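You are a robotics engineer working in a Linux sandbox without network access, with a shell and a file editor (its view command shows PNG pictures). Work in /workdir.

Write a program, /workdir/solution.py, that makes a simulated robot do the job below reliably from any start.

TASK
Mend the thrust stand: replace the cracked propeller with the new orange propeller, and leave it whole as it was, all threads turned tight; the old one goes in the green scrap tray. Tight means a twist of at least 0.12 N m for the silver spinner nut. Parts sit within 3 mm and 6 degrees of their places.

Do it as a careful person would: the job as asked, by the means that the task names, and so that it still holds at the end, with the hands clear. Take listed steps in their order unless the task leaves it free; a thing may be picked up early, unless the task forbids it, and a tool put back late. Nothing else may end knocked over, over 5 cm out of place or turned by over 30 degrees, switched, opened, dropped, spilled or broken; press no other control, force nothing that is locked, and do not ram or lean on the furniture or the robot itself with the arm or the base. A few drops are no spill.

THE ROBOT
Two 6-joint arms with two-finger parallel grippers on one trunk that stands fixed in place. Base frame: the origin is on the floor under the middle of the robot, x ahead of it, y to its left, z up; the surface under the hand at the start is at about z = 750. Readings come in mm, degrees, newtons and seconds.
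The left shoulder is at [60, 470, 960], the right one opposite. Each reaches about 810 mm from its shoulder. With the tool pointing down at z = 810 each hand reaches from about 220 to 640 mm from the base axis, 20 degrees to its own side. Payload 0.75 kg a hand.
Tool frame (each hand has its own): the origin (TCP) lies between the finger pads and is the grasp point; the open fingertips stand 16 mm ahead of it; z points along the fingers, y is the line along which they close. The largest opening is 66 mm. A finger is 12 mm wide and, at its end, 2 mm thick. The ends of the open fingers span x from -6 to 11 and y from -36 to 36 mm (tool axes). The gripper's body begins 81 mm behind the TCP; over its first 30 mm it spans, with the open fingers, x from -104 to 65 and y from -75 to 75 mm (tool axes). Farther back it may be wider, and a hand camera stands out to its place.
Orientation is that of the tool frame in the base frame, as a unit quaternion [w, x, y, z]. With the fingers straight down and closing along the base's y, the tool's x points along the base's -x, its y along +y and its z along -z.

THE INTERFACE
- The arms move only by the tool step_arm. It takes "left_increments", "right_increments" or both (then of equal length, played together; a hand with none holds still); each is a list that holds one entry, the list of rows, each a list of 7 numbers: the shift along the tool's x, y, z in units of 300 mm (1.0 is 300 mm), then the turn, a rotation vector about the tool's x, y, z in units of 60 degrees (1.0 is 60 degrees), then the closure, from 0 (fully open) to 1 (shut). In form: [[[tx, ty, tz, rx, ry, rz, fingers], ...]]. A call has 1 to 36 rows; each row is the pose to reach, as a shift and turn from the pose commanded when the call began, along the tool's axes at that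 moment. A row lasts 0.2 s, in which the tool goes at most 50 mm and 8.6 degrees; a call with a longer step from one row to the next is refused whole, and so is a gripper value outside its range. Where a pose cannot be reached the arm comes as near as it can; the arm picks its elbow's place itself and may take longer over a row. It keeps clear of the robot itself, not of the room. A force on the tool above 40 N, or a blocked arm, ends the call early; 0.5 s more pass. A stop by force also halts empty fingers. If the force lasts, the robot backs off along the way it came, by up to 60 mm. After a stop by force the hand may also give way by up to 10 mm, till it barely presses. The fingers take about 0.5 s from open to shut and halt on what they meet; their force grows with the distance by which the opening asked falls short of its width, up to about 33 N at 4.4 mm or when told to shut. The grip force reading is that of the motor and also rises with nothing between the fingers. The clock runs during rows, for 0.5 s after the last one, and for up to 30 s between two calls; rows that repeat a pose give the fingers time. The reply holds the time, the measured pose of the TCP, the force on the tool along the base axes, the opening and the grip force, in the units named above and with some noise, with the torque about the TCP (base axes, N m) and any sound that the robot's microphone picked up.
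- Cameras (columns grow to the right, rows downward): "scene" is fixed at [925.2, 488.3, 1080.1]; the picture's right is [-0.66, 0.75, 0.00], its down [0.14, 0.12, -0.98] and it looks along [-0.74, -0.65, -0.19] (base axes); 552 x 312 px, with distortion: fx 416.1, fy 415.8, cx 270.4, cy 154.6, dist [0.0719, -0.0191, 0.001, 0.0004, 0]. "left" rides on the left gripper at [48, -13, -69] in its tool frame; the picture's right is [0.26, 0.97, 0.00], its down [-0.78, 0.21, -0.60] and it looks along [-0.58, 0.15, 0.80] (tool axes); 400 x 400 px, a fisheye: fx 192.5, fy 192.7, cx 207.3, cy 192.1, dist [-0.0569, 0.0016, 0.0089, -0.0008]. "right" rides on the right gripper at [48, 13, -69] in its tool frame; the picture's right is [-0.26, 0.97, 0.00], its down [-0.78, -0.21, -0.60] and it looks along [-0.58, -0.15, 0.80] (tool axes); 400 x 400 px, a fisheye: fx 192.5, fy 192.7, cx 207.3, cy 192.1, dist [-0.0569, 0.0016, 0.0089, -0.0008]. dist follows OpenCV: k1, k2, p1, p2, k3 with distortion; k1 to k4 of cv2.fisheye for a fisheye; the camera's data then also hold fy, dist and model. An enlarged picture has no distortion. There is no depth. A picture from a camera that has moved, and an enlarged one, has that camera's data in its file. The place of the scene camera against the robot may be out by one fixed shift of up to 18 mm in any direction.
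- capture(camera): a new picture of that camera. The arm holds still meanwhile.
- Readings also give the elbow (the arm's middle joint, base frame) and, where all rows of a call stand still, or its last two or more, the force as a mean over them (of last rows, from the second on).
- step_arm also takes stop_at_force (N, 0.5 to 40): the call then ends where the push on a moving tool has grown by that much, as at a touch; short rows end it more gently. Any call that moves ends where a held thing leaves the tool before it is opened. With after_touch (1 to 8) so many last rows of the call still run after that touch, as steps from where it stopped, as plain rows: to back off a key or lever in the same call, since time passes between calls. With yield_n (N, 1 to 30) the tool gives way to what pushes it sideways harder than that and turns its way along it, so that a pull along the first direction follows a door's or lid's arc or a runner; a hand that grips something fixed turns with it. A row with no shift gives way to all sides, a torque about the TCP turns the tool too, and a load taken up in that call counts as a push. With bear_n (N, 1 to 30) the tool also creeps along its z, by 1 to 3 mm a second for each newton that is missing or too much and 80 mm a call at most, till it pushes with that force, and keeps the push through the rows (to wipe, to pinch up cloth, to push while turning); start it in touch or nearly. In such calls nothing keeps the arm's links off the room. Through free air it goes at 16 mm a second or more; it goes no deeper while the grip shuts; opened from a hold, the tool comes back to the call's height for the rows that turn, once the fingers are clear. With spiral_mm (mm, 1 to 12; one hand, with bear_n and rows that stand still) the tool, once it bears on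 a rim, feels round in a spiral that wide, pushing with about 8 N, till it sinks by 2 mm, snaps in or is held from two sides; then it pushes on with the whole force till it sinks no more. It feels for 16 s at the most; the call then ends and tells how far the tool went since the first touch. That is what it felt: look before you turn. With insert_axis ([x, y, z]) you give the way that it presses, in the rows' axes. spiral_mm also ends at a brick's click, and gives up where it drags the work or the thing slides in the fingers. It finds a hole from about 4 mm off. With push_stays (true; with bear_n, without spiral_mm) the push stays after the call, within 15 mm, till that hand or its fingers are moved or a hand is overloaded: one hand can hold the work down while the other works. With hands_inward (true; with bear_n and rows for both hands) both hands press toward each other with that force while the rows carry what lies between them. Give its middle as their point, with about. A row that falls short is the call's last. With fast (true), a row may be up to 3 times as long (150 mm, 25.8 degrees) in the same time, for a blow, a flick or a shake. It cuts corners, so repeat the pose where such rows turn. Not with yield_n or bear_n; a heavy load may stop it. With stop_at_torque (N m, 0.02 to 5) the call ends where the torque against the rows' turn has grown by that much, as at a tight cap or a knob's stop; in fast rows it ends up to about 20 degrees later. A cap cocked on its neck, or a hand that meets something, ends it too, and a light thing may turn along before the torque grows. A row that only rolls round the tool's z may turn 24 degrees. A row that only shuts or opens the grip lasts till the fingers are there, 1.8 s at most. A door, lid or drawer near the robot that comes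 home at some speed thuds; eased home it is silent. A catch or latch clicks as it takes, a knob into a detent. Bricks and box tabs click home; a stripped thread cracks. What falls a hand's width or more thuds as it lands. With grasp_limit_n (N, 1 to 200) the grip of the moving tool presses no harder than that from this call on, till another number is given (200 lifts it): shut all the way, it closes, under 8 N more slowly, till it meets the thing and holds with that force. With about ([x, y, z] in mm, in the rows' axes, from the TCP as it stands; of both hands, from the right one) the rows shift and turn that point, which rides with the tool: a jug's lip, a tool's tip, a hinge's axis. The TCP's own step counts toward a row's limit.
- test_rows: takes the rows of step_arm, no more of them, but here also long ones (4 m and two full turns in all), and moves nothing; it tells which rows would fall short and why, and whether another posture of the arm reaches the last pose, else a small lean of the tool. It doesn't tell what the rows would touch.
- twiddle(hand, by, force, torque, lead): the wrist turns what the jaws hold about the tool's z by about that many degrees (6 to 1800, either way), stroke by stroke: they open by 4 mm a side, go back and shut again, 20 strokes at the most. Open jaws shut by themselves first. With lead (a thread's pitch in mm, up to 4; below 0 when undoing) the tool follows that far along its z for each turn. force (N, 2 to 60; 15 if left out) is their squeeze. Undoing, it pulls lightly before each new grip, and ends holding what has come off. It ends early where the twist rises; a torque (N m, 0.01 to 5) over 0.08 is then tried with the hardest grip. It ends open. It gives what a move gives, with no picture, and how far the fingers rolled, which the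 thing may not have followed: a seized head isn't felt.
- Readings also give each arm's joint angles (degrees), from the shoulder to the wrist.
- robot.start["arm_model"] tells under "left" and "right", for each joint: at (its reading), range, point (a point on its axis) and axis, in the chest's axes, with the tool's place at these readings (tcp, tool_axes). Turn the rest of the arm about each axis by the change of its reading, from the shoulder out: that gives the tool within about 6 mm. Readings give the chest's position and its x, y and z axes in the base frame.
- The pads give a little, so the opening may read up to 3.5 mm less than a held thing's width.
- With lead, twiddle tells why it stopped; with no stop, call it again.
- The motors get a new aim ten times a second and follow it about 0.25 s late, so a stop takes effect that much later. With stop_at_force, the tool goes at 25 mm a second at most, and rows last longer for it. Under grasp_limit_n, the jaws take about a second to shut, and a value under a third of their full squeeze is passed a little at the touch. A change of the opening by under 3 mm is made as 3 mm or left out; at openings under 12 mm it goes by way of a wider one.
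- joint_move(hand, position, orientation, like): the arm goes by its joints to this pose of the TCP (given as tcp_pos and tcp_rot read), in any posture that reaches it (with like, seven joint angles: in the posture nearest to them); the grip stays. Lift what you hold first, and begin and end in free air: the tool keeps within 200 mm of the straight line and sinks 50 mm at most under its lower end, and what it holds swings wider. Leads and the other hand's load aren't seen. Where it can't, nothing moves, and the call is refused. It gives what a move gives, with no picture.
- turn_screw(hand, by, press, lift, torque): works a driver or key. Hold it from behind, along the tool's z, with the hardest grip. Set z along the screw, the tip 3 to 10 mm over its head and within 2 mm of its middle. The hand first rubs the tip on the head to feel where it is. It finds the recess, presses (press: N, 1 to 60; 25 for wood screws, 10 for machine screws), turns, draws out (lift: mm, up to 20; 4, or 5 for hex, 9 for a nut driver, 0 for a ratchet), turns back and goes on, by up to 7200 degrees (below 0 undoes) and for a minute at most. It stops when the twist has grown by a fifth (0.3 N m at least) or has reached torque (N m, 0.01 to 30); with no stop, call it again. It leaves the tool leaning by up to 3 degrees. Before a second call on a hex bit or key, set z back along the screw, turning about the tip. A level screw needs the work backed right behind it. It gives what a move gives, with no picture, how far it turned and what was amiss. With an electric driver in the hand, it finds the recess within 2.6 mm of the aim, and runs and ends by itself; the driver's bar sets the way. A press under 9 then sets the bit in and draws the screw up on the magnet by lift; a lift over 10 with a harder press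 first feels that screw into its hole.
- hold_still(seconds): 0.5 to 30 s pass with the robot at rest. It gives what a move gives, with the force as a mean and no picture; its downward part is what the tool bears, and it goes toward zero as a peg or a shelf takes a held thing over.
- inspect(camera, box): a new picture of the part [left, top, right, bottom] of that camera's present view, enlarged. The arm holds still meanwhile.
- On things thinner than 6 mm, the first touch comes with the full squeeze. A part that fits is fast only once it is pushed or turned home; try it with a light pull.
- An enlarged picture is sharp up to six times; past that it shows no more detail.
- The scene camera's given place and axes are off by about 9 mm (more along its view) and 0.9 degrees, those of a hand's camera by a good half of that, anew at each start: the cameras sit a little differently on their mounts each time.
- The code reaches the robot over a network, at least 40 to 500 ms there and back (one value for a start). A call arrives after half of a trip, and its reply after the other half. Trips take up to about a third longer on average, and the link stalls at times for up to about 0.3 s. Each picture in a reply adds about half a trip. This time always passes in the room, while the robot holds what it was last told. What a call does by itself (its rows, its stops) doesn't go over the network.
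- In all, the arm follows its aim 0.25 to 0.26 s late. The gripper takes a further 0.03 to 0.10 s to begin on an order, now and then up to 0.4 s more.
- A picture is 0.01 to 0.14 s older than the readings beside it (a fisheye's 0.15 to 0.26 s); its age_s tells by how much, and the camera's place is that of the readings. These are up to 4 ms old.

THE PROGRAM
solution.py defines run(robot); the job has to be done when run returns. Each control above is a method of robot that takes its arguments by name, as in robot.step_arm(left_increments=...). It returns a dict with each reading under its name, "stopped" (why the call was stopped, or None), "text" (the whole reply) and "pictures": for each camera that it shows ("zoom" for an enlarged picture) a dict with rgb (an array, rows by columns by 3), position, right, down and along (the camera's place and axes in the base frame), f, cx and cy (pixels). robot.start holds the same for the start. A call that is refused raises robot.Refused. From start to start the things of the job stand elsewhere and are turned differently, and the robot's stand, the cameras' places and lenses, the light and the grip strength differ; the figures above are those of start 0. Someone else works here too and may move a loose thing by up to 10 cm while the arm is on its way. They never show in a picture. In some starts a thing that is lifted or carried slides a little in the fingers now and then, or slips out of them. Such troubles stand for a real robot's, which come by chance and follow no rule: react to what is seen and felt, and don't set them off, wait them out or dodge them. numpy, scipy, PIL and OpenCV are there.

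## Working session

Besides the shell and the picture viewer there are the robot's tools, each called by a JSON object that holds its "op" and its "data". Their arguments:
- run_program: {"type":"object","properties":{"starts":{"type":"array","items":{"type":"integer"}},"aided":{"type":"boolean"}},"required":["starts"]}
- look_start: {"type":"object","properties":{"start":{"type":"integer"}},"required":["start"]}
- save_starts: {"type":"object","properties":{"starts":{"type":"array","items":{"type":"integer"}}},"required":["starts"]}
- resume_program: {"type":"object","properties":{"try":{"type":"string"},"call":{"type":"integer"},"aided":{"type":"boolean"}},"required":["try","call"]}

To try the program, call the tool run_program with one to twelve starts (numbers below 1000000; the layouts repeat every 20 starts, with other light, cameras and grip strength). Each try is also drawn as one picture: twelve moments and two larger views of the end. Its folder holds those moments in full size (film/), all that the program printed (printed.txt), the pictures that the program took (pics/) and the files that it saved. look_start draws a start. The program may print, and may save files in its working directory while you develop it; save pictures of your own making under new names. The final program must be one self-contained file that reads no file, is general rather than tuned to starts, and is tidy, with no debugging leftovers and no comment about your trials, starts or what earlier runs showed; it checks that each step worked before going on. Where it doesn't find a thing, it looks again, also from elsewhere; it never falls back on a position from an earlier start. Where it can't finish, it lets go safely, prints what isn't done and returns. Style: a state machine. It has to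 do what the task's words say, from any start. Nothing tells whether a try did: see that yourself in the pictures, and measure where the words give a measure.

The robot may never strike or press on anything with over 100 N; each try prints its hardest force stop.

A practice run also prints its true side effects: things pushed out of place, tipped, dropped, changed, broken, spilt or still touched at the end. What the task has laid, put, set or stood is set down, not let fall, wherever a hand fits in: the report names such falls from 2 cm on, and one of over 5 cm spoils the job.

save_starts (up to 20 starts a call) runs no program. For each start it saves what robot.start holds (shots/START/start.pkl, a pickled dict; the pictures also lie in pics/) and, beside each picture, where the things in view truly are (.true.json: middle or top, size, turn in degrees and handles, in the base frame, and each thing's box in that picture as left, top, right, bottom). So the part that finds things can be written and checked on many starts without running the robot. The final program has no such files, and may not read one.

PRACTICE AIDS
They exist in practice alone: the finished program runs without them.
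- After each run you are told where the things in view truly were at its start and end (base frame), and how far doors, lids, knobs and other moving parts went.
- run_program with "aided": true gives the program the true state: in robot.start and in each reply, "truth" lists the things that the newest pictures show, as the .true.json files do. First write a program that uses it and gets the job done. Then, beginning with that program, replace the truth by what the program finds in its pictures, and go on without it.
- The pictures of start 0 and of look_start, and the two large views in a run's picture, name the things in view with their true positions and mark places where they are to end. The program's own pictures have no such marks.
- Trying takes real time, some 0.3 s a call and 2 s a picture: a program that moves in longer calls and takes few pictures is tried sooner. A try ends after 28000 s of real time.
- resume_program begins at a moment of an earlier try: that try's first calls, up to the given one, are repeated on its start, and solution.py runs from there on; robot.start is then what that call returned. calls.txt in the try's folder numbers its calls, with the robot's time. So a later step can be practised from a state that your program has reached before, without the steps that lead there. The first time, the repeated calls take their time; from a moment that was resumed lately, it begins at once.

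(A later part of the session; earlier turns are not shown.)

View /workdir/tmp/scenes.png

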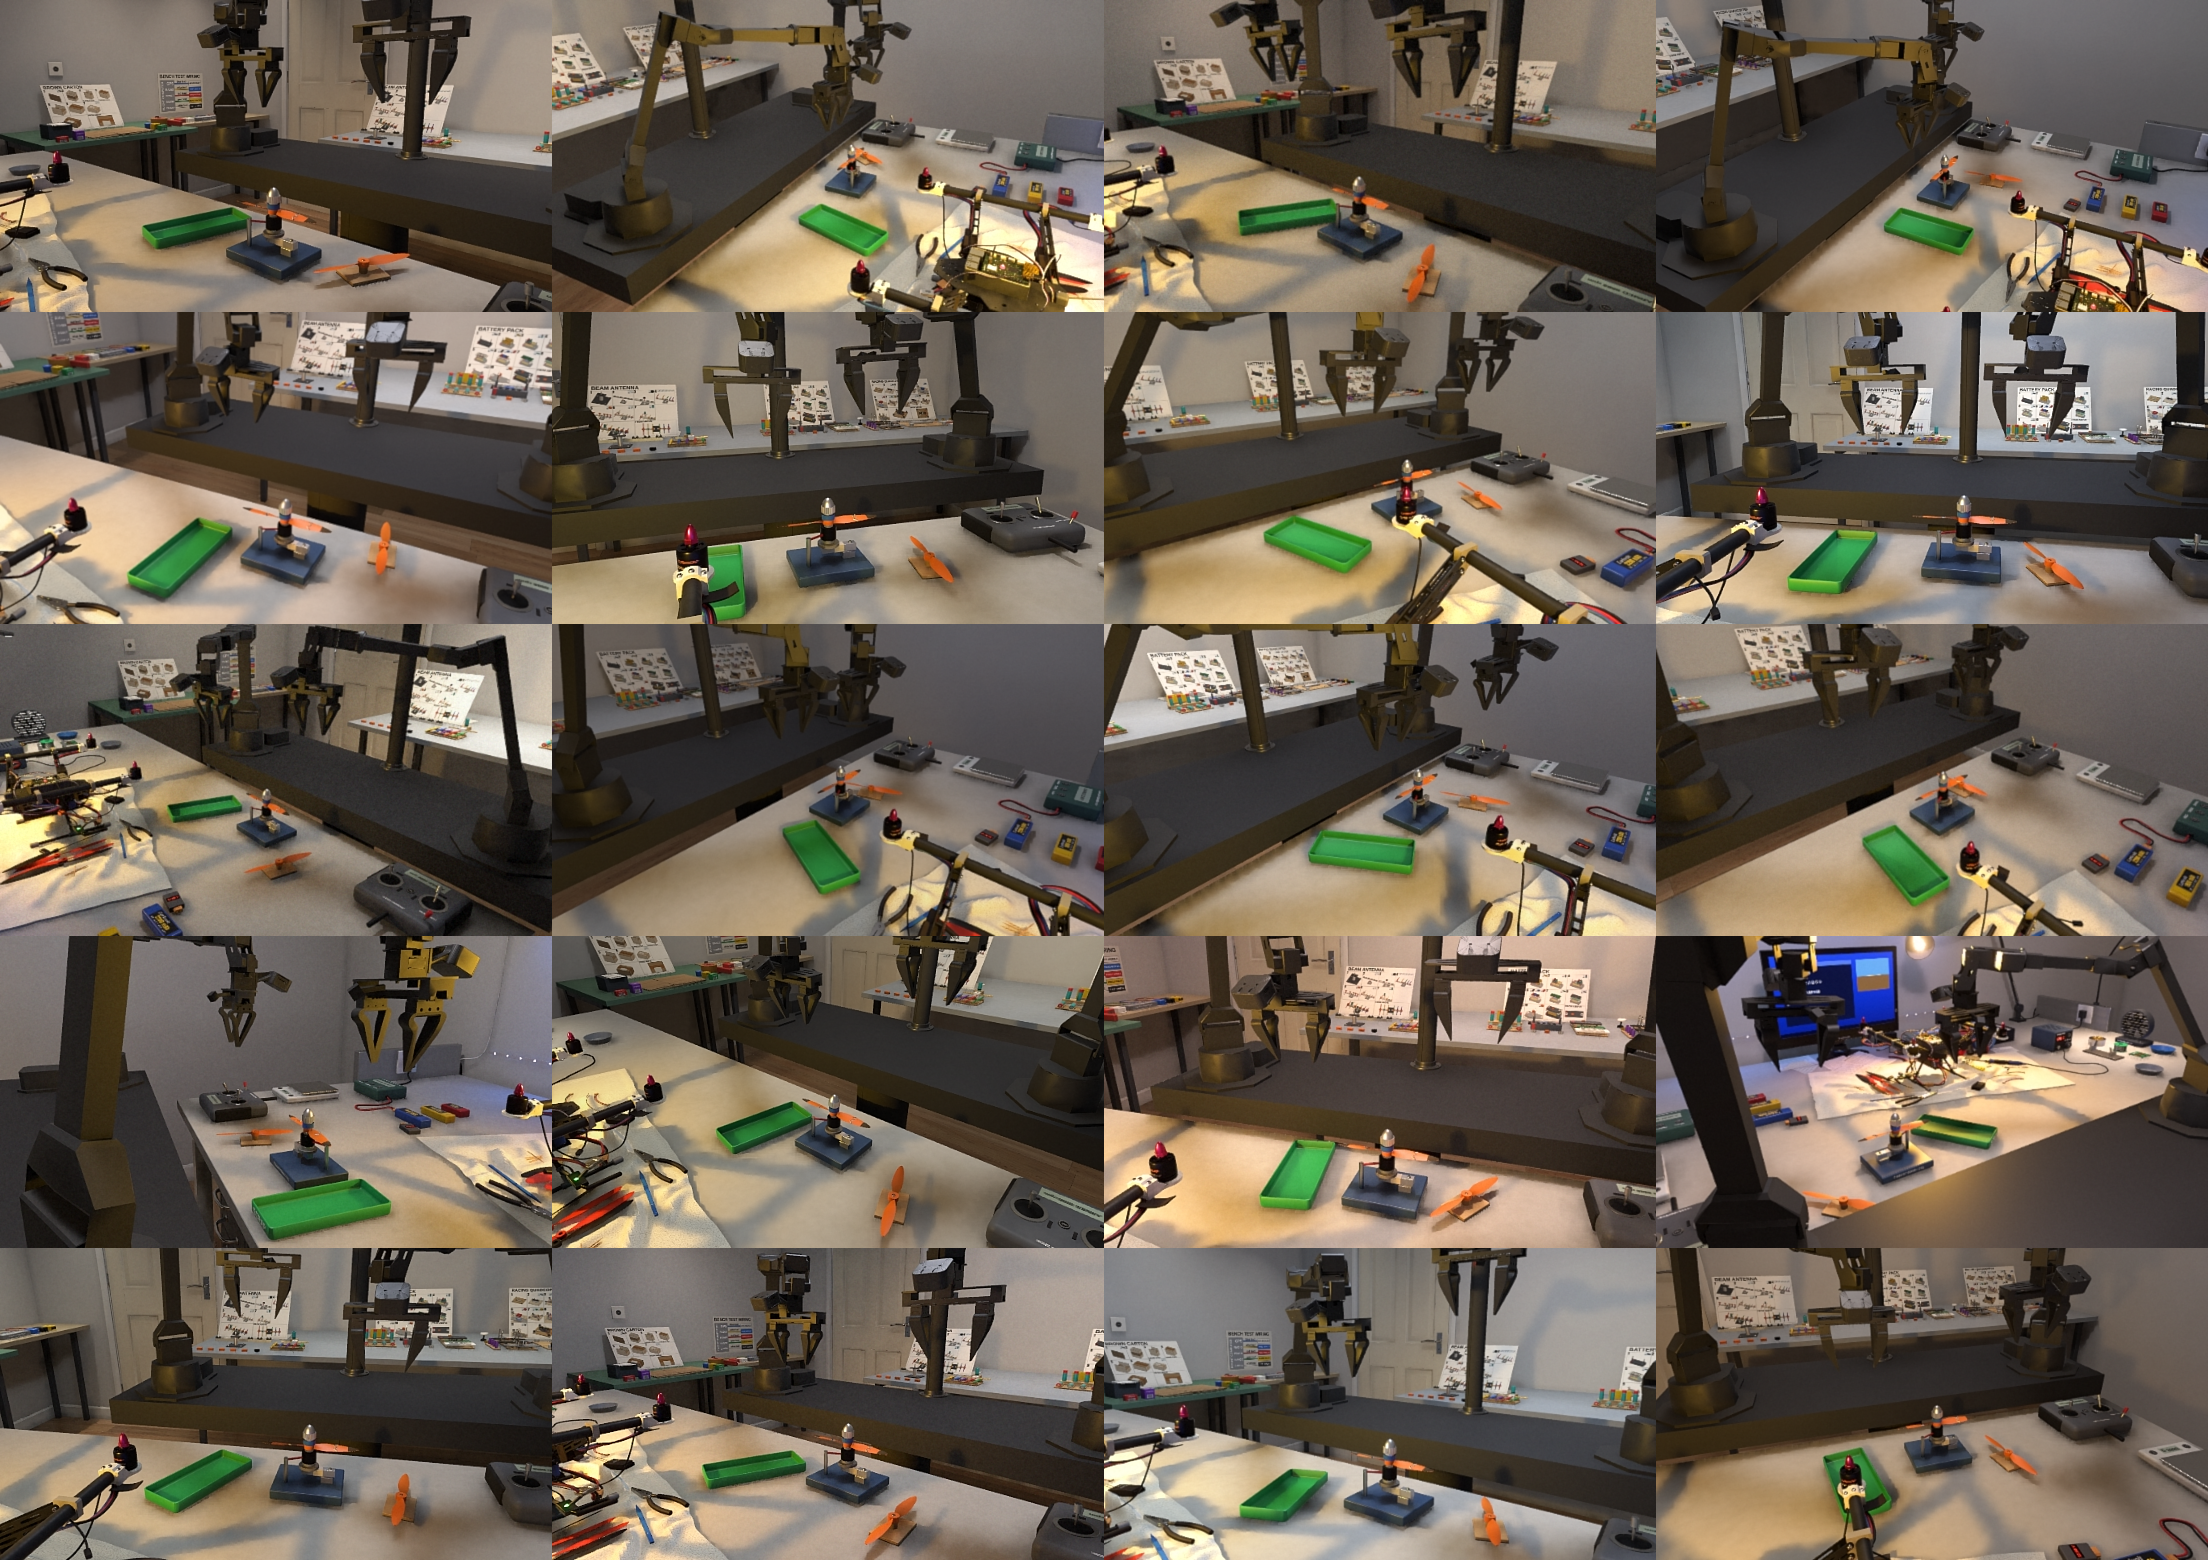

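```bash
cd /workdir; cat > lib0.py <<'E'
import numpy as np, cv2, pickle, time
from scipy.spatial.transform import Rotation as Rot
def q2R(q): return Rot.from_quat([q[1],q[2],q[3],q[0]]).as_matrix()
DOWN=np.array([[-1.,0,0],[0,1,0],[0,0,-1]])
def Rz(a): return Rot.from_euler('z',a,degrees=True).as_matrix()
def Ry(a): return Rot.from_euler('y',a,degrees=True).as_matrix()
def Rx(a): return Rot.from_euler('x',a,degrees=True).as_matrix()
class Bot:
    def __init__(s,robot):
        s.r=robot; s.last=dict(robot.start); s.log=[]
        s.cmd={h:s.pose(h) for h in('left','right')}
        s.grip={h:0. for h in('left','right')}
        s.truth={}
        s.note('start',robot.start)
    def note(s,tag,rep):
        s.last.update(rep)
        for t in rep.get('truth',[]) if isinstance(rep.get('truth',[]),list) else []:
            if 'centre' in t: s.truth[t['name']]=t
        s.log.append((tag,rep,{h:(s.cmd[h][0].copy(),s.cmd[h][1].copy()) for h in s.cmd}))
        return rep
    def pose(s,h): return np.array(s.last[h+'_tcp_pos']),q2R(s.last[h+'_tcp_rot'])
    def rows(s,h,p,R,g=None,step=40,astep=7,hold=1):
        p0,R0=s.cmd[h]
        d=R0.T@(np.asarray(p,float)-p0); rv=Rot.from_matrix(R0.T@R).as_rotvec(degrees=True)
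        n=int(max(1,np.ceil(np.linalg.norm(d)/step),np.ceil(np.linalg.norm(rv)/astep)))
        g=s.grip[h] if g is None else g
        return [[*(d*min(1,i/n)/300),*(rv*min(1,i/n)/60),g] for i in range(1,n+1+hold)]
    def go(s,h,p,R,g=None,step=40,astep=7,hold=1,**kw):
        rows=s.rows(h,p,R,g,step,astep,hold)
        rep=s.r.step_arm(**{h+'_increments':[[[float(v) for v in r] for r in rows]]},**kw)
        s.cmd[h]=(np.array(p,float),R.copy()); s.grip[h]=rows[-1][6]
        s.note('go',rep)
        pm,Rm=s.pose(h)
        print('go',h,np.round(p,1),'err',np.round(pm-p,1),np.round(Rot.from_matrix(Rm@R.T).as_rotvec(degrees=True),1),'F',rep[h+'_force'],'open',rep[h+'_opening'],rep['stopped'],list(rep.get('pictures',{})))
        return rep
    def cap(s,c): return s.note('cap',s.r.capture(camera=c))
    def zoom(s,c,box): return s.note('zoom',s.r.inspect(camera=c,box=[int(v) for v in box]))
    def save(s): pickle.dump(s.log,open('log.pkl','wb'))
def project(cam,P):
    d=np.asarray(P,float)-cam['position']; x,y,z=d@cam['right'],d@cam['down'],d@cam['along']
    if cam.get('model')=='fisheye':
        r=np.hypot(x,y); t=np.arctan2(r,z); k=cam['dist']; td=t*(1+k[0]*t**2+k[1]*t**4+k[2]*t**6+k[3]*t**8)
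        return np.array([cam['cx']+cam['f']*td*x/r,cam['cy']+cam.get('fy',cam['f'])*td*y/r]).T
    x,y=x/z,y/z
    if cam.get('model')=='radial':
        k=cam['dist']; r2=x*x+y*y; c=1+k[0]*r2+k[1]*r2*r2+k[4]*r2**3
        x,y=x*c+2*k[2]*x*y+k[3]*(r2+2*x*x),y*c+k[2]*(r2+2*y*y)+2*k[3]*x*y
    return np.array([cam['cx']+cam['f']*x,cam['cy']+cam.get('fy',cam['f'])*y]).T
E
cat lib0.py > solution.py; cat >> solution.py <<'E'
def run(robot):
    b=Bot(robot)
    print(type(robot.start['truth']), [a for a in dir(robot) if not a.startswith('_')])
    T=b.truth
    S=np.array(T['silver spinner nut']['centre']); P=np.array(T['new orange propeller']['centre'])
    sc=robot.start['pictures']['scene']
    u,v=project(sc,S-[0,0,45]); r=b.zoom('scene',[u-60,v-45,u+60,v+45]); print(r['text']); print({k:(v if k!='rgb' else v.shape) for k,v in r['pictures']['zoom'].items()})
    u,v=project(sc,P); b.zoom('scene',[u-55,v-30,u+55,v+30])
    b.go('right',[330,-250,1000],DOWN)
    r=b.go('left',S+[0,0,100],DOWN); print(r['text'])
    r=b.cap('left'); print(r['text'])
    r=b.go('left',S+[0,0,45],DOWN)
    r=b.cap('left'); cam=r['pictures']['left']
    u,v=project(cam,S-[0,0,25]); r=b.zoom('left',[u-60,v-60,u+60,v+60]); print({k:(v if k!='rgb' else v.shape) for k,v in r['pictures']['zoom'].items()})
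    b.zoom('left',[100,150,300,350])
    r=b.go('left',P+[0,0,140],DOWN)
    r=b.go('left',P+[0,0,50],DOWN)
    r=b.cap('left'); cam=r['pictures']['left']
    u,v=project(cam,P); r=b.zoom('left',[u-50,v-50,u+50,v+50])
    r=b.go('left',P+[0,0,140],DOWN,g=1,hold=3)
    r=b.cap('left')
    b.save()
E
```

```text
(no output)
```

{"op": "run_program", "data": {"starts": [0], "aided": true}}

```text
start 0: the program ran to its end; ended at 12 s after 15 calls; force stops 0; side effects: none; picture: runs/002_start0/film.png
truly, at the start (base frame, mm): new orange propeller middle [374.0, 177.0, 772.0], turned -27.0 degrees; blue thrust washer middle [425.0, 30.0, 848.0], turned -90.0 degrees; silver spinner nut middle [425.0, 30.0, 867.0], turned -90.0 degrees; cracked propeller middle [425.0, 30.0, 839.0], turned -90.0 degrees; green scrap tray top [427.0, -176.0, 754.0], turned -104.0 degrees; green scrap tray middle [427.0, -176.0, 761.0], turned -104.0 degrees; roll stick middle [395.0, 402.0, 816.0], turned to -0.0 degrees (shut -25.0, open 25.0); propeller peg middle [374.0, 177.0, 763.0], turned -117.0 degrees; thrust stand middle [425.0, 30.0, 806.0], turned -90.0 degrees; transmitter power button middle [395.0, 450.0, 792.0], slid to -0.0 (shut 0.0, open 2.0); radio transmitter middle [418.0, 450.0, 771.0], turned -90.0 degrees; throttle stick middle [383.0, 498.0, 813.0], turned to -25.0 degrees (shut -25.0, open 25.0); red propeller nut middle [686.0, -180.0, 947.0], turned -90.0 degrees; motor bell middle [686.0, -180.0, 925.0], turned to 0.0 degrees (shut 0.0, open 360.0); tare button middle [582.0, 475.0, 772.0], slid to -0.0 (shut 0.0, open 2.0)
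truly, at the end (base frame, mm): new orange propeller middle [374.0, 177.0, 772.0], turned -27.0 degrees; blue thrust washer middle [425.0, 30.0, 848.0], turned -90.0 degrees; silver spinner nut middle [425.0, 30.0, 867.0], turned -90.0 degrees; cracked propeller middle [425.0, 30.0, 839.0], turned -90.0 degrees; green scrap tray top [427.0, -176.0, 754.0], turned -104.0 degrees; propeller peg middle [374.0, 177.0, 763.0], turned -117.0 degrees; thrust stand middle [425.0, 30.0, 806.0], turned -90.0 degrees; roll stick middle [395.0, 402.0, 816.0], turned to -0.0 degrees (shut -25.0, open 25.0); green scrap tray middle [427.0, -176.0, 761.0], turned -104.0 degrees; transmitter power button middle [395.0, 450.0, 792.0], slid to -0.0 (shut 0.0, open 2.0); radio transmitter middle [418.0, 450.0, 771.0], turned -90.0 degrees; throttle stick middle [383.0, 498.0, 813.0], turned to -25.0 degrees (shut -25.0, open 25.0); red propeller nut middle [686.0, -180.0, 947.0], turned -90.0 degrees; motor bell middle [686.0, -180.0, 925.0], turned to 0.0 degrees (shut 0.0, open 360.0); long-nose pliers middle [695.0, -205.0, 759.0], turned -85.0 degrees
truly, parts that move: roll stick turns from -25 (shut) to 25 (open) degrees: -0 at the start, -0 to -0 on the way, -0 at the end; transmitter power button slides from 0 (shut) to 2 (open) mm: -0 at the start, -0 to -0 on the way, -0 at the end; throttle stick turns from -25 (shut) to 25 (open) degrees: -25 at the start, -25 to -25 on the way, -25 at the end; motor bell turns from 0 (shut) to 360 (open) degrees: 0 at the start, 0 to 0 on the way, 0 at the end; tare button slides from 0 (shut) to 2 (open) mm: -0 at the start, -0 to -0 on the way, -0 at the end; pliers handle turns from 0 (shut) to 35 (open) degrees: -0 at the start, -0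 to -0 on the way, -0 at the end; arming switch turns from -25 (shut) to 25 (open) degrees: -25 at the start, -25 to -25 on the way, -25 at the end
<class 'list'> ['Refused', 'start']
3.52 times; it has an f, cx and cy of its own
{'position': array([ 925.2,  488.3, 1080.1]), 'right': array([-0.6606,  0.7507,  0.    ]), 'down': array([ 0.1415,  0.1245, -0.9821]), 'along': array([-0.7373, -0.6488, -0.1885]), 'f': 1463.2, 'cx': 305.3, 'cy': -96.1, 'age_s': 0.075, 'rgb': (315, 552, 3)}
go right [ 330 -250 1000] err [ 0.2  2.7 -3.6] [-0.1  0.3 -0.1] F [5.0, 5.5, 2.1] open 66.0 None []
go left [425.  30. 967.] err [0.4 6.5 2.1] [0.3 0.2 0.1] F [-5.6, 6.3, 0.0] open 66.0 None []
time_s: 4.4
left_tcp_pos: [425.4, 36.5, 969.1]
left_tcp_rot: [-0.002, -0.001, 1.0, 0.003]
left_force: [-5.6, 6.3, 0.0]
left_torque: [-0.06, 0.0, -0.08]
left_opening: 66.0
left_grasp_force: 0.2
left_joint angles: [49.9, 55.9, 0.0, 16.6, 0.0, 107.8, 49.9]
left_elbow: [242.0, 253.8, 1079.1]
left hand out of reach, approached as far as the arm can: row 6 (row 6: the arm is stretched; short by 5.0 mm and 0.0 degrees)
right_tcp_pos: [330.0, -247.6, 996.3]
right_tcp_rot: [-0.003, 0.002, 1.0, -0.001]
right_force: [4.4, 4.1, 1.4]
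right_torque: [-0.03, 0.07, -0.05]
right_opening: 66.0
right_grasp_force: 0.1
right_joint angles: [39.4, -0.3, 0.0, 102.6, 0.2, 78.0, 39.4]
right_elbow: [104.9, -433.1, 1260.1]
left joints allow a turn about the tool's z of: [220.0, -120.0]
chest position: [-0.1, 0.1, 959.9]
chest axes: [[1.0, 0.0, 0.0], [0.0, 1.0, 0.0], [0.0, 0.0, 1.0]]
taken
go left [425.  30. 912.] err [  1.2   6.  -11.8] [1.1 0.8 0.2] F [11.6, -13.6, 1.4] open 66.0 None []
{'position': array([379.7,  22.6, 970. ]), 'right': array([-0.2592,  0.9656,  0.0217]), 'down': array([0.7827, 0.1967, 0.5905]), 'along': array([ 0.5659,  0.17  , -0.8068]), 'f': 512.3, 'cx': 240.8, 'cy': 388.8, 'age_s': 0.185, 'rgb': (400, 400, 3)}
go left [374. 177. 912.] err [-1.3  0.4 -3.1] [0.5 0.5 0.2] F [6.0, -6.7, -0.7] open 66.0 None []
go left [374. 177. 822.] err [0.3 0.  6.9] [-0.3 -0.5  0.1] F [0.7, -1.3, 3.5] open 66.0 None []
go left [374. 177. 912.] err [-5.   4.  -7.2] [0.9 1.  0. ] F [-1.2, 0.3, -4.4] open 0.0 None []
```

```bash
cd /workdir; ls -R runs/002_start0; cat runs/002_start0/calls.txt | cut -c1-200
```

```text
runs/002_start0:
calls.txt
film
film.png
log.pkl
pics
printed.txt
solution.py

runs/002_start0/film:
00_0s.png
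01_0s.png
02_6s.png
03_6s.png
04_6s.png
05_6s.png
06_12s.png
07_12s.png
08_12s.png
09_12s.png
10_12s.png
11_12s.png

runs/002_start0/pics:
000_left.json
000_left.png
000_right.json
000_right.png
000_scene.json
000_scene.png
001_zoom.json
001_zoom.png
002_zoom.json
002_zoom.png
005_left.json
005_left.png
008_left.json
008_left.png
009_zoom.json
009_zoom.png
010_zoom.json
010_zoom.png
013_left.json
013_left.png
014_zoom.json
014_zoom.png
017_left.json
017_left.png
1 0.1 s inspect
2 0.3 s inspect
3 2.1 s step_arm
4 4.4 s step_arm
5 4.5 s capture
6 5.9 s step_arm
7 6.0 s capture
8 6.3 s inspect
9 6.5 s inspect
10 8.3 s step_arm
11 9.8 s step_arm
12 9.9 s capture
13 10.2 s inspect
14 12.1 s step_arm
15 12.2 s capture
```

```bash
cd /workdir; cat > mont.py <<'E'
import sys
from PIL import Image, ImageDraw
def mont(files,out,cols=3,scale=1.0,crop=None):
    ims=[Image.open(f).convert('RGB') for f in files]
    if crop: ims=[i.crop(crop) for i in ims]
    ims=[i.resize((int(i.width*scale),int(i.height*scale)),Image.LANCZOS) for i in ims]
    w=max(i.width for i in ims);h=max(i.height for i in ims)
    W=Image.new('RGB',(w*min(cols,len(ims)),h*((len(ims)+cols-1)//cols)))
    for k,i in enumerate(ims):
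        ImageDraw.Draw(i).text((3,3),files[k].split('/')[-1],fill=(255,255,0))
        W.paste(i,((k%cols)*w,(k//cols)*h))
    W.save(out)
if __name__=='__main__':
    mont(sys.argv[4:],sys.argv[1],int(sys.argv[2]),float(sys.argv[3]))
E
cd runs/002_start0/pics; python3 ../../../mont.py /workdir/tmp/a.png 2 1.3 001_zoom.png 002_zoom.png;  python3 ../../../mont.py /workdir/tmp/b.png 4 1.1 005_left.png 008_left.png 009_zoom.png 010_zoom.png 013_left.png 014_zoom.png 017_left.png
```

```text
(no output)
```

View /workdir/tmp/a.png

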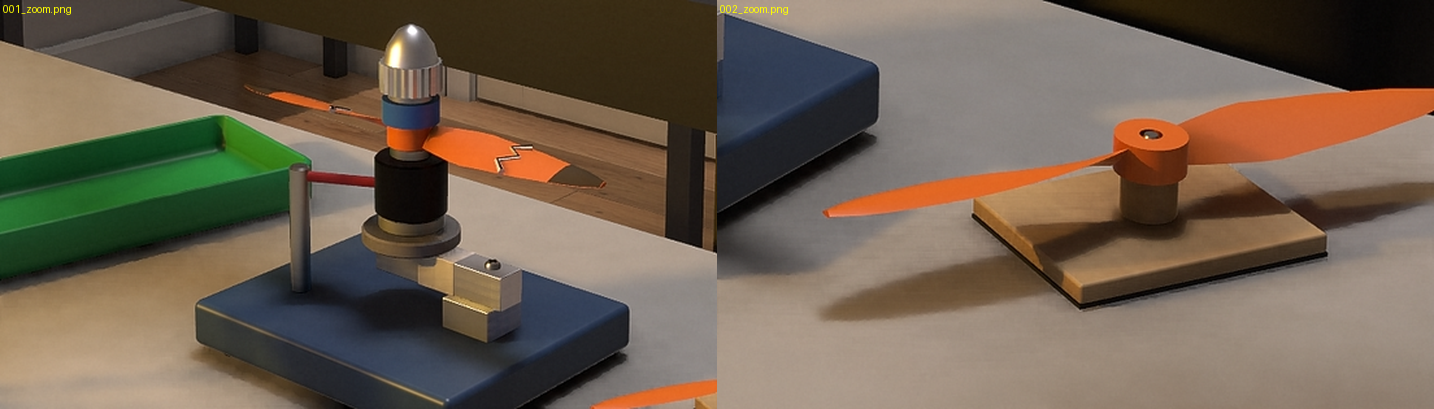

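View /workdir/tmp/b.png

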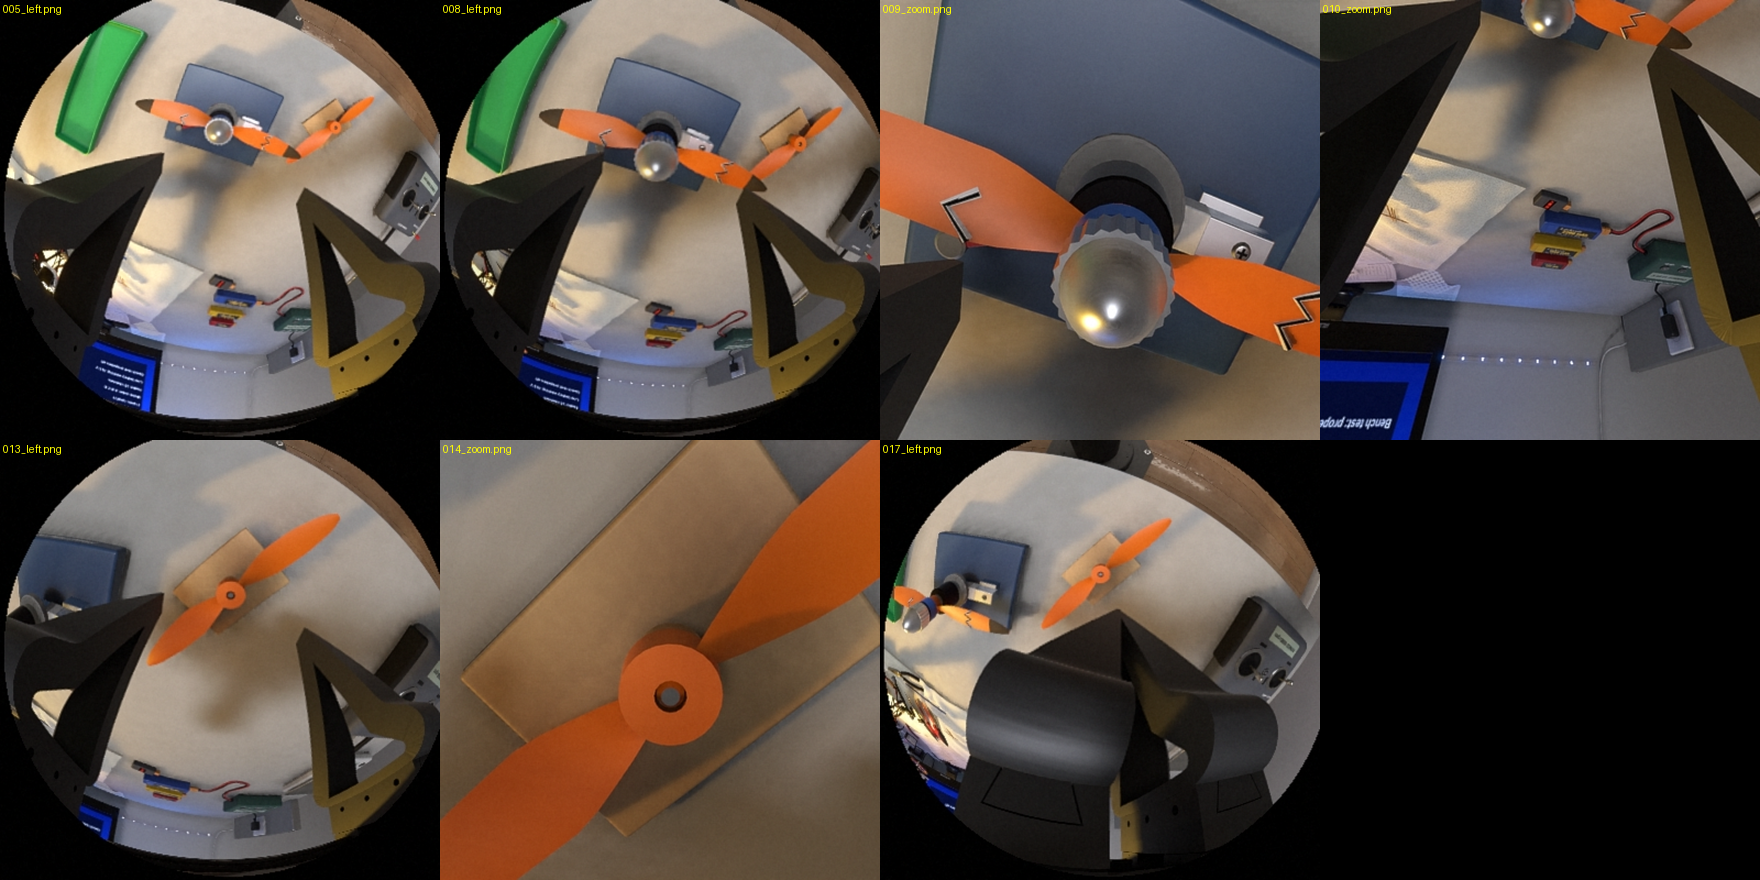

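```bash
cd /workdir; cat >> lib0.py <<'E'
class Kin:
    def __init__(s,start,h):
        m=start['arm_model'][h]; k=[0,1,3,4,5,6]
        s.at=np.array(m['at'])[k]; s.rng=np.array(m['range'])[k]
        s.pt=np.array(m['point'])[k]+[0,0,960.]; s.ax=np.array(m['axis'])[k]; s.ax/=np.linalg.norm(s.ax,axis=1)[:,None]
        s.p=np.array(m['tcp'])+[0,0,960.]; s.R=Rot.from_matrix(np.array(m['tool_axes']).T).as_matrix()
    def fk(s,q,jac=False):
        R=np.eye(3);t=np.zeros(3);A=[];P=[]
        for i in range(6):
            A.append(R@s.ax[i]);P.append(R@s.pt[i]+t)
            Ri=Rot.from_rotvec(s.ax[i]*(q[i]-s.at[i]),degrees=True).as_matrix()
            t=t+R@(s.pt[i]-Ri@s.pt[i]);R=R@Ri
        p=R@s.p+t
        if jac: return p,R@s.R,np.array([[*np.cross(a,p-o),*a] for a,o in zip(A,P)]).T
        return p,R@s.R
    def ik(s,p,R,q):
        q=np.array(q,float)
        for _ in range(30):
            p0,R0,J=s.fk(q,True)
            e=np.r_[p-p0,Rot.from_matrix(R@R0.T).as_rotvec()]
            d=np.degrees(np.linalg.solve(J,e)); q+=d*min(1,15/np.abs(d).max()) if np.abs(d).max()>0 else 0
            if np.abs(d).max()<1e-4:break
        return q
E
cat lib0.py > solution.py; cat >> solution.py <<'E'
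def run(robot):
    b=Bot(robot)
    T=b.truth
    S=np.array(T['silver spinner nut']['centre'])
    b.go('right',[330,-250,1000],DOWN)
    h='left'; K=Kin(robot.start,h)
    c=S+[0,0,75]
    b.go(h,c+[0,0,40],DOWN)
    b.go(h,c,DOWN)
    q0=K.ik(c,DOWN,K.at)
    for j in range(6):
        for a in list(np.arange(0.3,2.2,.3))+list(np.arange(1.8,-2.2,-.3))+list(np.arange(-1.8,.1,.3)):
            q=q0.copy(); q[j]+=a*(1 if j<3 else 1.5)
            b.go(h,*K.fk(q))
    rng=np.random.default_rng(0)
    for i in range(60):
        q=q0+rng.normal(size=6)*(1.2 if i<30 else .6)
        b.go(h,*K.fk(q),hold=int(rng.integers(0,3)))
        if i%10==0: b.note('hold',robot.hold_still(seconds=1))
    b.save()
E
```

```text
(no output)
```

{"op": "run_program", "data": {"starts": [7], "aided": true}}

```text
start 7: the program ran to its end; ended at 252 s after 237 calls; force stops 0; side effects: none; picture: runs/003_start7/film.png
truly, at the start (base frame, mm): new orange propeller middle [327.0, 176.0, 772.0], turned 24.0 degrees; blue thrust washer middle [325.0, 30.0, 848.0], turned -90.0 degrees; silver spinner nut middle [325.0, 30.0, 867.0], turned -90.0 degrees; cracked propeller middle [325.0, 30.0, 839.0], turned -90.0 degrees; green scrap tray top [346.0, -190.0, 754.0], turned -89.0 degrees; propeller peg middle [327.0, 176.0, 763.0], turned -66.0 degrees; thrust stand middle [325.0, 30.0, 806.0], turned -90.0 degrees; green scrap tray middle [346.0, -190.0, 761.0], turned -89.0 degrees; red propeller nut middle [586.0, -179.0, 947.0], turned -90.0 degrees; motor bell middle [586.0, -179.0, 925.0], turned to 0.0 degrees (shut 0.0, open 360.0); roll stick middle [295.0, 402.0, 816.0], turned to -0.0 degrees (shut -25.0, open 25.0); long-nose pliers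 middle [595.0, -205.0, 759.0], turned -85.0 degrees; pliers handle middle [612.0, -189.0, 759.0], turned to -0.0 degrees (shut 0.0, open 35.0); transmitter power button middle [295.0, 450.0, 792.0], slid to -0.0 (shut 0.0, open 2.0); radio transmitter middle [317.0, 450.0, 771.0], turned -90.0 degrees; blue spudger middle [652.0, -143.0, 757.0], turned -106.0 degrees
truly, at the end (base frame, mm): new orange propeller middle [327.0, 176.0, 772.0], turned 24.0 degrees; blue thrust washer middle [325.0, 30.0, 848.0], turned -90.0 degrees; silver spinner nut middle [325.0, 30.0, 867.0], turned -90.0 degrees; cracked propeller middle [325.0, 30.0, 839.0], turned -90.0 degrees; green scrap tray top [346.0, -190.0, 754.0], turned -89.0 degrees; thrust stand middle [325.0, 30.0, 806.0], turned -90.0 degrees; propeller peg middle [327.0, 176.0, 763.0], turned -66.0 degrees; green scrap tray middle [346.0, -190.0, 761.0], turned -89.0 degrees; red propeller nut middle [586.0, -179.0, 947.0], turned -90.0 degrees; motor bell middle [586.0, -179.0, 925.0], turned to 0.0 degrees (shut 0.0, open 360.0); long-nose pliers middle [595.0, -205.0, 759.0], turned -85.0 degrees; pliers handle middle [612.0, -189.0, 759.0], turned to -0.0 degrees (shut 0.0, open 35.0); motor bell middle [586.0, -520.0, 925.0], turned to 0.0 degrees (shut 0.0, open 360.0); spare radio receiver middle [570.0, -494.0, 763.0], turned -63.0 degrees; roll stick middle [295.0, 402.0, 816.0], turned to -0.0 degrees (shut -25.0, open 25.0); voltage checker middle [660.0, 151.0, 756.0], turned -10.0 degrees
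truly, parts that move: motor bell turns from 0 (shut) to 360 (open) degrees: 0 at the start, 0 to 0 on the way, 0 at the end; roll stick turns from -25 (shut) to 25 (open) degrees: -0 at the start, -0 to -0 on the way, -0 at the end; pliers handle turns from 0 (shut) to 35 (open) degrees: -0 at the start, -0 to -0 on the way, -0 at the end; transmitter power button slides from 0 (shut) to 2 (open) mm: -0 at the start, -0 to -0 on the way, -0 at the end; motor bell turns from 0 (shut) to 360 (open) degrees: 0 at the start, 0 to 0 on the way, 0 at the end; motor bell turns from 0 (shut) to 360 (open) degrees: 0 at the start, 0 to 0 on the way, 0 at the end
 [0.6, -1.3, -2.4] open 66.0 None []
go left [338.2  25.3 954.3] err [ -2.7   1.4 -12. ] [1.6 0.7 0.1] F [-2.0, 0.9, -2.9] open 66.0 None []
go left [323.8  28.5 939. ] err [3.5 0.5 3.2] [-0.2 -0.6  0.1] F [-0.9, 2.7, 1.2] open 66.0 None []
go left [314.3  20.2 947.6] err [ 1.2  0.  -5.9] [ 0.4  0.  -0.2] F [3.3, -7.1, 0.3] open 66.0 None []
go left [322.6  24.8 939.5] err [-0.9 -0.8  1.9] [ 0.  -0.3 -0.2] F [0.8, 1.5, 1.8] open 66.0 None []
go left [330.3  30.1 947.8] err [-1.7 -1.1 -6.4] [ 0.6  0.2 -0.2] F [3.4, -6.4, -0.3] open 66.0 None []
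go left [321.   27.5 952.3] err [ 1.6 -0.2 -8.6] [0.6 0.  0.3] F [7.2, -11.4, 0.0] open 66.0 None []
go left [332.   32.2 947.3] err [-1.7 -1.5 -3.9] [0.3 0.3 0.2] F [3.7, -6.1, 1.5] open 66.0 None []
go left [327.3  23.5 944.8] err [ 0.4  0.1 -1.4] [ 0.2  0.1 -0.2] F [2.6, -4.5, 0.8] open 66.0 None []
go left [330.8  28.7 949.5] err [-1.4 -1.6 -6.7] [ 0.4 -0.2  0.2] F [4.3, -7.7, 0.0] open 66.0 None []
go left [321.1  29.8 945.4] err [ 1.5 -0.6 -2.7] [ 0.3 -0.3 -0. ] F [4.3, -6.4, 1.8] open 66.0 None []
go left [323.2  21.9 933.6] err [1.6 0.3 4.7] [-0.1 -0.5  0.1] F [-0.4, 0.5, 2.6] open 66.0 None []
go left [325.2  29.5 945.2] err [-1.4 -1.9 -7.2] [ 0.4  0.  -0.2] F [4.3, -7.5, 1.4] open 66.0 None []
go left [318.7  27.  944.7] err [ 2.8  0.7 -6.6] [0.7 0.3 0.4] F [5.2, -6.8, 0.8] open 66.0 None []
go left [324.2  28.7 941.9] err [-1.1  1.5 -3.7] [ 0.5  0.1 -0.3] F [-1.5, 3.6, -1.2] open 66.0 None []
go left [326.2  29.  940.9] err [-2.9  0.4 -2.5] [ 0.6  0.  -0.1] F [-4.3, 5.7, -2.4] open 66.0 None []
go left [321.9  29.9 942.1] err [ 1.   0.  -4.9] [0.2 0.  0.5] F [4.0, -8.7, 1.0] open 66.0 None []
go left [318.9  26.8 954.4] err [  0.9   3.3 -14.3] [1.7 0.7 0.1] F [-0.4, 1.2, -4.4] open 66.0 None []
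go left [327.9  33.2 943.1] err [-0.4 -0.7 -2.6] [ 0.2 -0.2  0.2] F [1.7, -3.6, -0.3] open 66.0 None []
go left [314.1  20.9 946.9] err [ 0.1  2.  -6.4] [ 0.7  0.3 -0.2] F [0.3, -1.4, -1.1] open 66.0 None []
go left [318.1  24.5 941. ] err [-1.4  0.9  0.6] [ 0.2 -0.1 -0.3] F [-6.4, 11.1, -2.1] open 66.0 None []
go left [330.7  31.8 946.8] err [-0.4 -0.9 -7.4] [ 0.7  0.3 -0.1] F [5.8, -10.3, 0.6] open 66.0 None []
go left [327.6  34.3 933.8] err [1.4 0.  0.3] [-0.2 -0.2  0.1] F [2.9, -4.7, 1.8] open 66.0 None []
go left [323.7  29.  937.2] err [ 0.1  1.4 -3.4] [0.5 0.1 0.6] F [1.9, -1.4, -0.2] open 66.0 None []
go left [332.1  29.  947.7] err [ -2.9   1.8 -10.6] [ 1.2  0.4 -0.5] F [0.2, -1.5, -2.0] open 66.0 None []
```

```bash
cd /workdir; python3 -c "import matplotlib; print(matplotlib.__version__)"; cat > an1.py <<'E'
from lib0 import *
log=pickle.load(open('runs/003_start7/log.pkl','rb'))
K=Kin(log[0][1],'left')
Q=[];C=[];TAU=[];RQ=[]
for tag,rep,cmd in log[3:]:
    p,R=np.array(rep['left_tcp_pos']),q2R(rep['left_tcp_rot'])
    rq=np.array(rep['left_joint angles'])[[0,1,3,4,5,6]]
    q=K.ik(p,R,rq); c=K.ik(*cmd['left'],rq)
    J=K.fk(q,True)[2]; tau=J.T@np.r_[np.array(rep['left_force'])/1000,rep['left_torque']]
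    Q.append(q);C.append(c);TAU.append(tau);RQ.append(rq)
Q,C,TAU,RQ=map(np.array,(Q,C,TAU,RQ))
np.set_printoptions(precision=2,suppress=True,linewidth=200)
print('q0',C[0],'ik-read',(Q-RQ).mean(0),(Q-RQ).std(0))
for j in range(6):
    sl=slice(1+j*28,1+(j+1)*28)
    print(j,'cmd',(C[sl,j]-C[0,j])); print('  q ',Q[sl,j]-C[0,j]); print(' tau',TAU[sl,j])
    e=(C-Q)[:,j]; print('  fit',np.polyfit(e,TAU[:,j],1), 'e range',e.min(),e.max())
E
python3 an1.py
```

```text
q0 [58.93 33.63 63.07  0.04 83.32 58.88] ik-read [ 0.01 -0.    0.   -0.    0.    0.02] [0.04 0.05 0.08 0.05 0.08 0.06]
0 cmd [ 0.3  0.6  0.9  1.2  1.5  1.8  2.1  1.8  1.5  1.2  0.9  0.6  0.3  0.  -0.3 -0.6 -0.9 -1.2 -1.5 -1.8 -2.1 -1.8 -1.5 -1.2 -0.9 -0.6 -0.3  0. ]
  q  [ 0.06  0.46  0.66  1.11  1.36  1.47  1.94  1.9   1.84  1.53  1.08  0.88  0.66  0.35 -0.03 -0.24 -0.57 -0.79 -1.2  -1.56 -1.75 -1.73 -1.7  -1.33 -1.04 -0.76 -0.52 -0.09]
 tau [-0.36 -0.3  -0.15  0.1   0.17 -0.21 -0.34  0.05  0.03 -0.22  0.37  0.26  0.18  0.59  0.01  0.13  0.15  0.14  0.04  0.72  0.21  0.02 -0.48 -0.15 -0.15 -0.69 -0.72 -0.35]
  fit [-0.63 -0.03] e range -0.4393972537916184 0.3301279175041074
1 cmd [ 0.3  0.6  0.9  1.2  1.5  1.8  2.1  1.8  1.5  1.2  0.9  0.6  0.3 -0.  -0.3 -0.6 -0.9 -1.2 -1.5 -1.8 -2.1 -1.8 -1.5 -1.2 -0.9 -0.6 -0.3  0. ]
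  q  [ 0.21  0.44  0.76  0.89  1.06  1.55  1.77  1.81  1.82  1.85  1.81  1.8   1.8   1.41  1.01  0.91  0.57 -0.01 -0.02 -0.43 -0.5  -0.63 -0.76 -0.73 -0.66 -0.67 -0.68 -0.49]
 tau [-0.96  0.02 -0.03 -1.26 -0.88 -0.9  -0.26  0.69  0.11  0.48  1.89  1.    1.81  1.03  0.52  0.72  1.16  0.01  0.88  0.79  1.22 -0.5   0.2   0.51  0.02 -0.44 -1.11 -1.68]
  fit [-0.8  -0.19] e range -1.6030556018779798 0.5929267688037996
2 cmd [ 0.3  0.6  0.9  1.2  1.5  1.8  2.1  1.8  1.5  1.2  0.9  0.6  0.3 -0.  -0.3 -0.6 -0.9 -1.2 -1.5 -1.8 -2.1 -1.8 -1.5 -1.2 -0.9 -0.6 -0.3 -0. ]
  q  [-0.15 -0.02  0.46  0.73  0.63  1.22  1.54  1.51  1.51  1.36  1.22  0.79  0.73  0.32  0.12 -0.26 -0.67 -0.78 -1.06 -1.32 -1.46 -1.32 -1.48 -1.23 -1.17 -0.76 -0.19  0.18]
 tau [-0.55 -0.5  -1.86 -1.16 -1.26 -0.91 -1.07 -0.22  0.97  2.6   0.42  3.36  1.    2.92  2.84  3.    0.53  0.91  2.44  2.17  0.52  1.39 -2.   -1.81 -1.84 -2.22 -0.55 -2.37]
  fit [-1.04 -0.22] e range -1.1818742318765985 0.873472511831821
3 cmd [ 0.45  0.9   1.35  1.8   2.25  2.7   3.15  2.7   2.25  1.8   1.35  0.9   0.45  0.   -0.45 -0.9  -1.35 -1.8  -2.25 -2.7  -3.15 -2.7  -2.25 -1.8  -1.35 -0.9  -0.45 -0.  ]
  q  [ 0.22  0.57  0.99  1.41  1.76  2.28  2.73  2.73  2.22  1.64  1.41  0.93  0.36 -0.08 -0.47 -0.85 -1.29 -1.72 -2.16 -2.59 -3.13 -3.13 -2.61 -2.31 -1.62 -1.31 -0.79 -0.38]
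 tau [ 0.02 -0.06 -0.18 -0.08 -0.01 -0.25  0.05  0.17  0.05  0.    0.16 -0.09 -0.01  0.11 -0.09  0.08 -0.08  0.19  0.03  0.08  0.01 -0.11 -0.01 -0.12 -0.24 -0.02  0.01 -0.11]
  fit [-0.2   0.04] e range -0.24197468464962496 0.6424093387354304
4 cmd [ 0.45  0.9   1.35  1.8   2.25  2.7   3.15  2.7   2.25  1.8   1.35  0.9   0.45  0.   -0.45 -0.9  -1.35 -1.8  -2.25 -2.7  -3.15 -2.7  -2.25 -1.8  -1.35 -0.9  -0.45  0.  ]
  q  [ 0.42  0.33  1.58  2.02  2.3   2.61  2.91  3.14  2.6   2.19  1.48  0.66  0.66  0.   -0.73 -0.64 -1.6  -1.62 -1.9  -2.59 -3.12 -2.68 -2.22 -1.98 -1.91 -1.23 -0.66 -0.22]
 tau [-0.22 -1.3   1.03  1.55  1.05 -0.5  -0.11  1.61 -0.12  0.11  0.34 -1.19 -0.02 -0.57 -0.82  0.27 -0.64  0.43  0.66 -0.47 -0.41  0.06 -0.15 -0.41 -1.2  -0.77 -1.27  0.36]
  fit [-1.86 -0.13] e range -0.5886646414595162 0.6455022427424666
5 cmd [ 0.45  0.9   1.35  1.8   2.25  2.7   3.15  2.7   2.25  1.8   1.35  0.9   0.45  0.   -0.45 -0.9  -1.35 -1.8  -2.25 -2.7  -3.15 -2.7  -2.25 -1.8  -1.35 -0.9  -0.45  0.  ]
  q  [ 0.36  0.48  1.28  1.39  2.08  2.2   3.    2.99  2.76  2.41  1.84  1.5   1.04  0.46  0.12 -0.45 -0.69 -1.6  -1.82 -2.05 -2.65 -2.64 -2.31 -2.1  -1.42 -1.31 -0.5  -0.28]
 tau [-0.08 -0.09 -0.07 -0.1  -0.02 -0.12 -0.04 -0.03  0.09  0.1   0.03  0.05  0.09  0.04  0.09  0.04  0.06  0.02  0.08  0.05  0.08  0.   -0.05 -0.1  -0.09 -0.08 -0.04 -0.06]
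  fit [-0.15 -0.03] e range -0.7197574143736034 0.5041394246733191Traceback (most recent call last):
  File "<string>", line 1, in <module>
    import matplotlib; print(matplotlib.__version__)
    ^^^^^^^^^^^^^^^^^
ModuleNotFoundError: No module named 'matplotlib'
```

```bash
cd /workdir; cat >> an1.py <<'E'
print()
for j in range(6): print(j,(Q-C[0])[28*4+1:28*5+1,j])
for i,(tag,rep,cmd) in enumerate(log[3:]):
    if tag=='hold': print(Q[i]-Q[i-1], np.array(rep['left_tcp_pos'])-log[3+i-1][1]['left_tcp_pos'])
print(log[10][1]['text'])
E
python3 an1.py | tail -34
```

```text
  fit [-0.15 -0.03] e range -0.7197574143736034 0.5041394246733191

0 [0.12 0.12 0.13 0.11 0.08 0.09 0.13 0.1  0.12 0.11 0.11 0.12 0.11 0.12 0.11 0.13 0.12 0.12 0.12 0.08 0.14 0.1  0.08 0.15 0.11 0.09 0.14 0.11]
1 [ 0.03 -0.01  0.08  0.08  0.07  0.13 -0.03  0.06  0.11  0.18  0.08  0.04  0.05  0.08  0.01  0.01  0.02 -0.    0.05  0.05  0.07  0.06  0.17  0.05 -0.02 -0.01  0.17  0.03]
2 [ 0.1   0.23  0.07  0.04  0.09 -0.02  0.24  0.08 -0.06 -0.17  0.03  0.11  0.09  0.11  0.25  0.26  0.23  0.26  0.15  0.16  0.17  0.15 -0.02  0.17  0.31  0.32  0.01  0.23]
3 [-0.2  -0.2  -0.23 -0.21 -0.14 -0.16 -0.13 -0.1  -0.25 -0.12 -0.02 -0.22 -0.22 -0.12 -0.12 -0.18 -0.26 -0.26 -0.18 -0.18 -0.14 -0.12 -0.1  -0.28 -0.24  0.02 -0.12 -0.16]
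4 [ 0.42  0.33  1.58  2.02  2.3   2.61  2.91  3.14  2.6   2.19  1.48  0.66  0.66  0.   -0.73 -0.64 -1.6  -1.62 -1.9  -2.59 -3.12 -2.68 -2.22 -1.98 -1.91 -1.23 -0.66 -0.22]
5 [0.26 0.26 0.27 0.24 0.21 0.22 0.26 0.23 0.26 0.24 0.22 0.26 0.25 0.25 0.24 0.27 0.27 0.27 0.26 0.22 0.15 0.23 0.2  0.3  0.26 0.2  0.27 0.25]
[-0.01 -0.08  0.21  0.   -0.14  0.44] [-0.1  0.4 -0.4]
[ 0.   -0.01  0.12  0.   -0.11  0.  ] [-0.1  0.1 -0.5]
[-0.02  0.08 -0.1   0.04  0.18  0.09] [-0.1  0.2 -0.2]
[ 0.03  0.06 -0.01 -0.06  0.05  0.03] [-0.1  0.1 -0.5]
[-0.02 -0.01  0.01  0.   -0.01 -0.02] [0.1 0.1 0. ]
[-0.01  0.04 -0.11 -0.    0.07 -0.01] [ 0.2 -0.1  0.2]
time_s: 11.4
left_tcp_pos: [311.2, 21.2, 944.1]
left_tcp_rot: [0.003, 0.016, 1.0, 0.0]
left_force: [-2.1, 4.8, -1.3]
left_torque: [-0.11, 0.03, 0.08]
left_opening: 66.0
left_grasp_force: 0.0
left_joint angles: [60.8, 33.6, 0.0, 62.7, -0.2, 83.6, 59.0]
left_elbow: [165.0, 282.0, 1177.1]
right_tcp_pos: [330.1, -248.5, 998.2]
right_tcp_rot: [-0.002, 0.002, 1.0, 0.0]
right_force: [1.8, 3.2, -0.2]
right_torque: [-0.02, -0.02, -0.1]
right_opening: 66.0
right_grasp_force: 0.0
right_joint angles: [39.3, -0.6, 0.0, 102.6, 0.1, 78.2, 39.4]
right_elbow: [104.0, -434.0, 1261.0]
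left joints allow a turn about the tool's z of: [230.0, -110.0]
chest position: [-0.0, 0.1, 960.1]
chest axes: [[1.0, 0.0, 0.0], [0.0, 1.0, 0.0], [0.0, 0.0, 1.0]]
```

```bash
cd /workdir; sed -i "s/^        print('go',h/        if s.verbose: print('go',h/; s/^class Bot:/class Bot:\n    verbose=False/" lib0.py
cat lib0.py > solution.py; cat >> solution.py <<'E'
def boxat(cam,P,half,W=400,H=400):
    u,v=project(cam,P); u=np.clip(u,half,W-half); v=np.clip(v,half,H-half)
    return [u-half,v-half,u+half,v+half]
def run(robot):
    b=Bot(robot)
    T=b.truth
    S=np.array(T['silver spinner nut']['centre'])
    sc=robot.start['pictures']['scene']
    u,v=project(sc,S-[0,0,20]); b.zoom('scene',[u-46,v-26,u+46,v+26])
    u,v=project(sc,S-[0,0,65]); b.zoom('scene',[u-80,v-45,u+80,v+45])
    for h,sg in (('left',1),('right',-1)):
        o='right' if h=='left' else 'left'
        b.go(o,[300,-sg*260,1000],DOWN)
        for (d,yaw,g) in [((0,0,110),0,0),((0,0,45),0,0),((0,0,45),90,0),((0,0,45),-90,0),((40,sg*60,60),0,0),((-30,sg*80,60),0,0),((30,sg*140,-10),0,0),((0,0,45),0,.6)]:
            if d[2]<0 or g: b.go(h,S+[d[0],d[1],70],Rz(yaw)@DOWN)
            b.go(h,S+d,Rz(yaw)@DOWN,g=g,hold=3)
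            cam=b.cap(h)['pictures'][h]
            if d[:2]==(0,0): b.zoom(h,boxat(cam,S-[0,0,50],85))
        b.go(h,S+[30,sg*140,90],DOWN,g=0,hold=3)
        for g in (0,.4,.7,1):
            b.go(h,S+[30,sg*140,90],DOWN,g=g,hold=4)
            b.zoom(h,[120,90,290,260] if h=='left' else [125,90,295,260])
        b.go(h,[300,sg*260,1000],DOWN,g=0)
    b.save()
E
```

```text
(no output)
```

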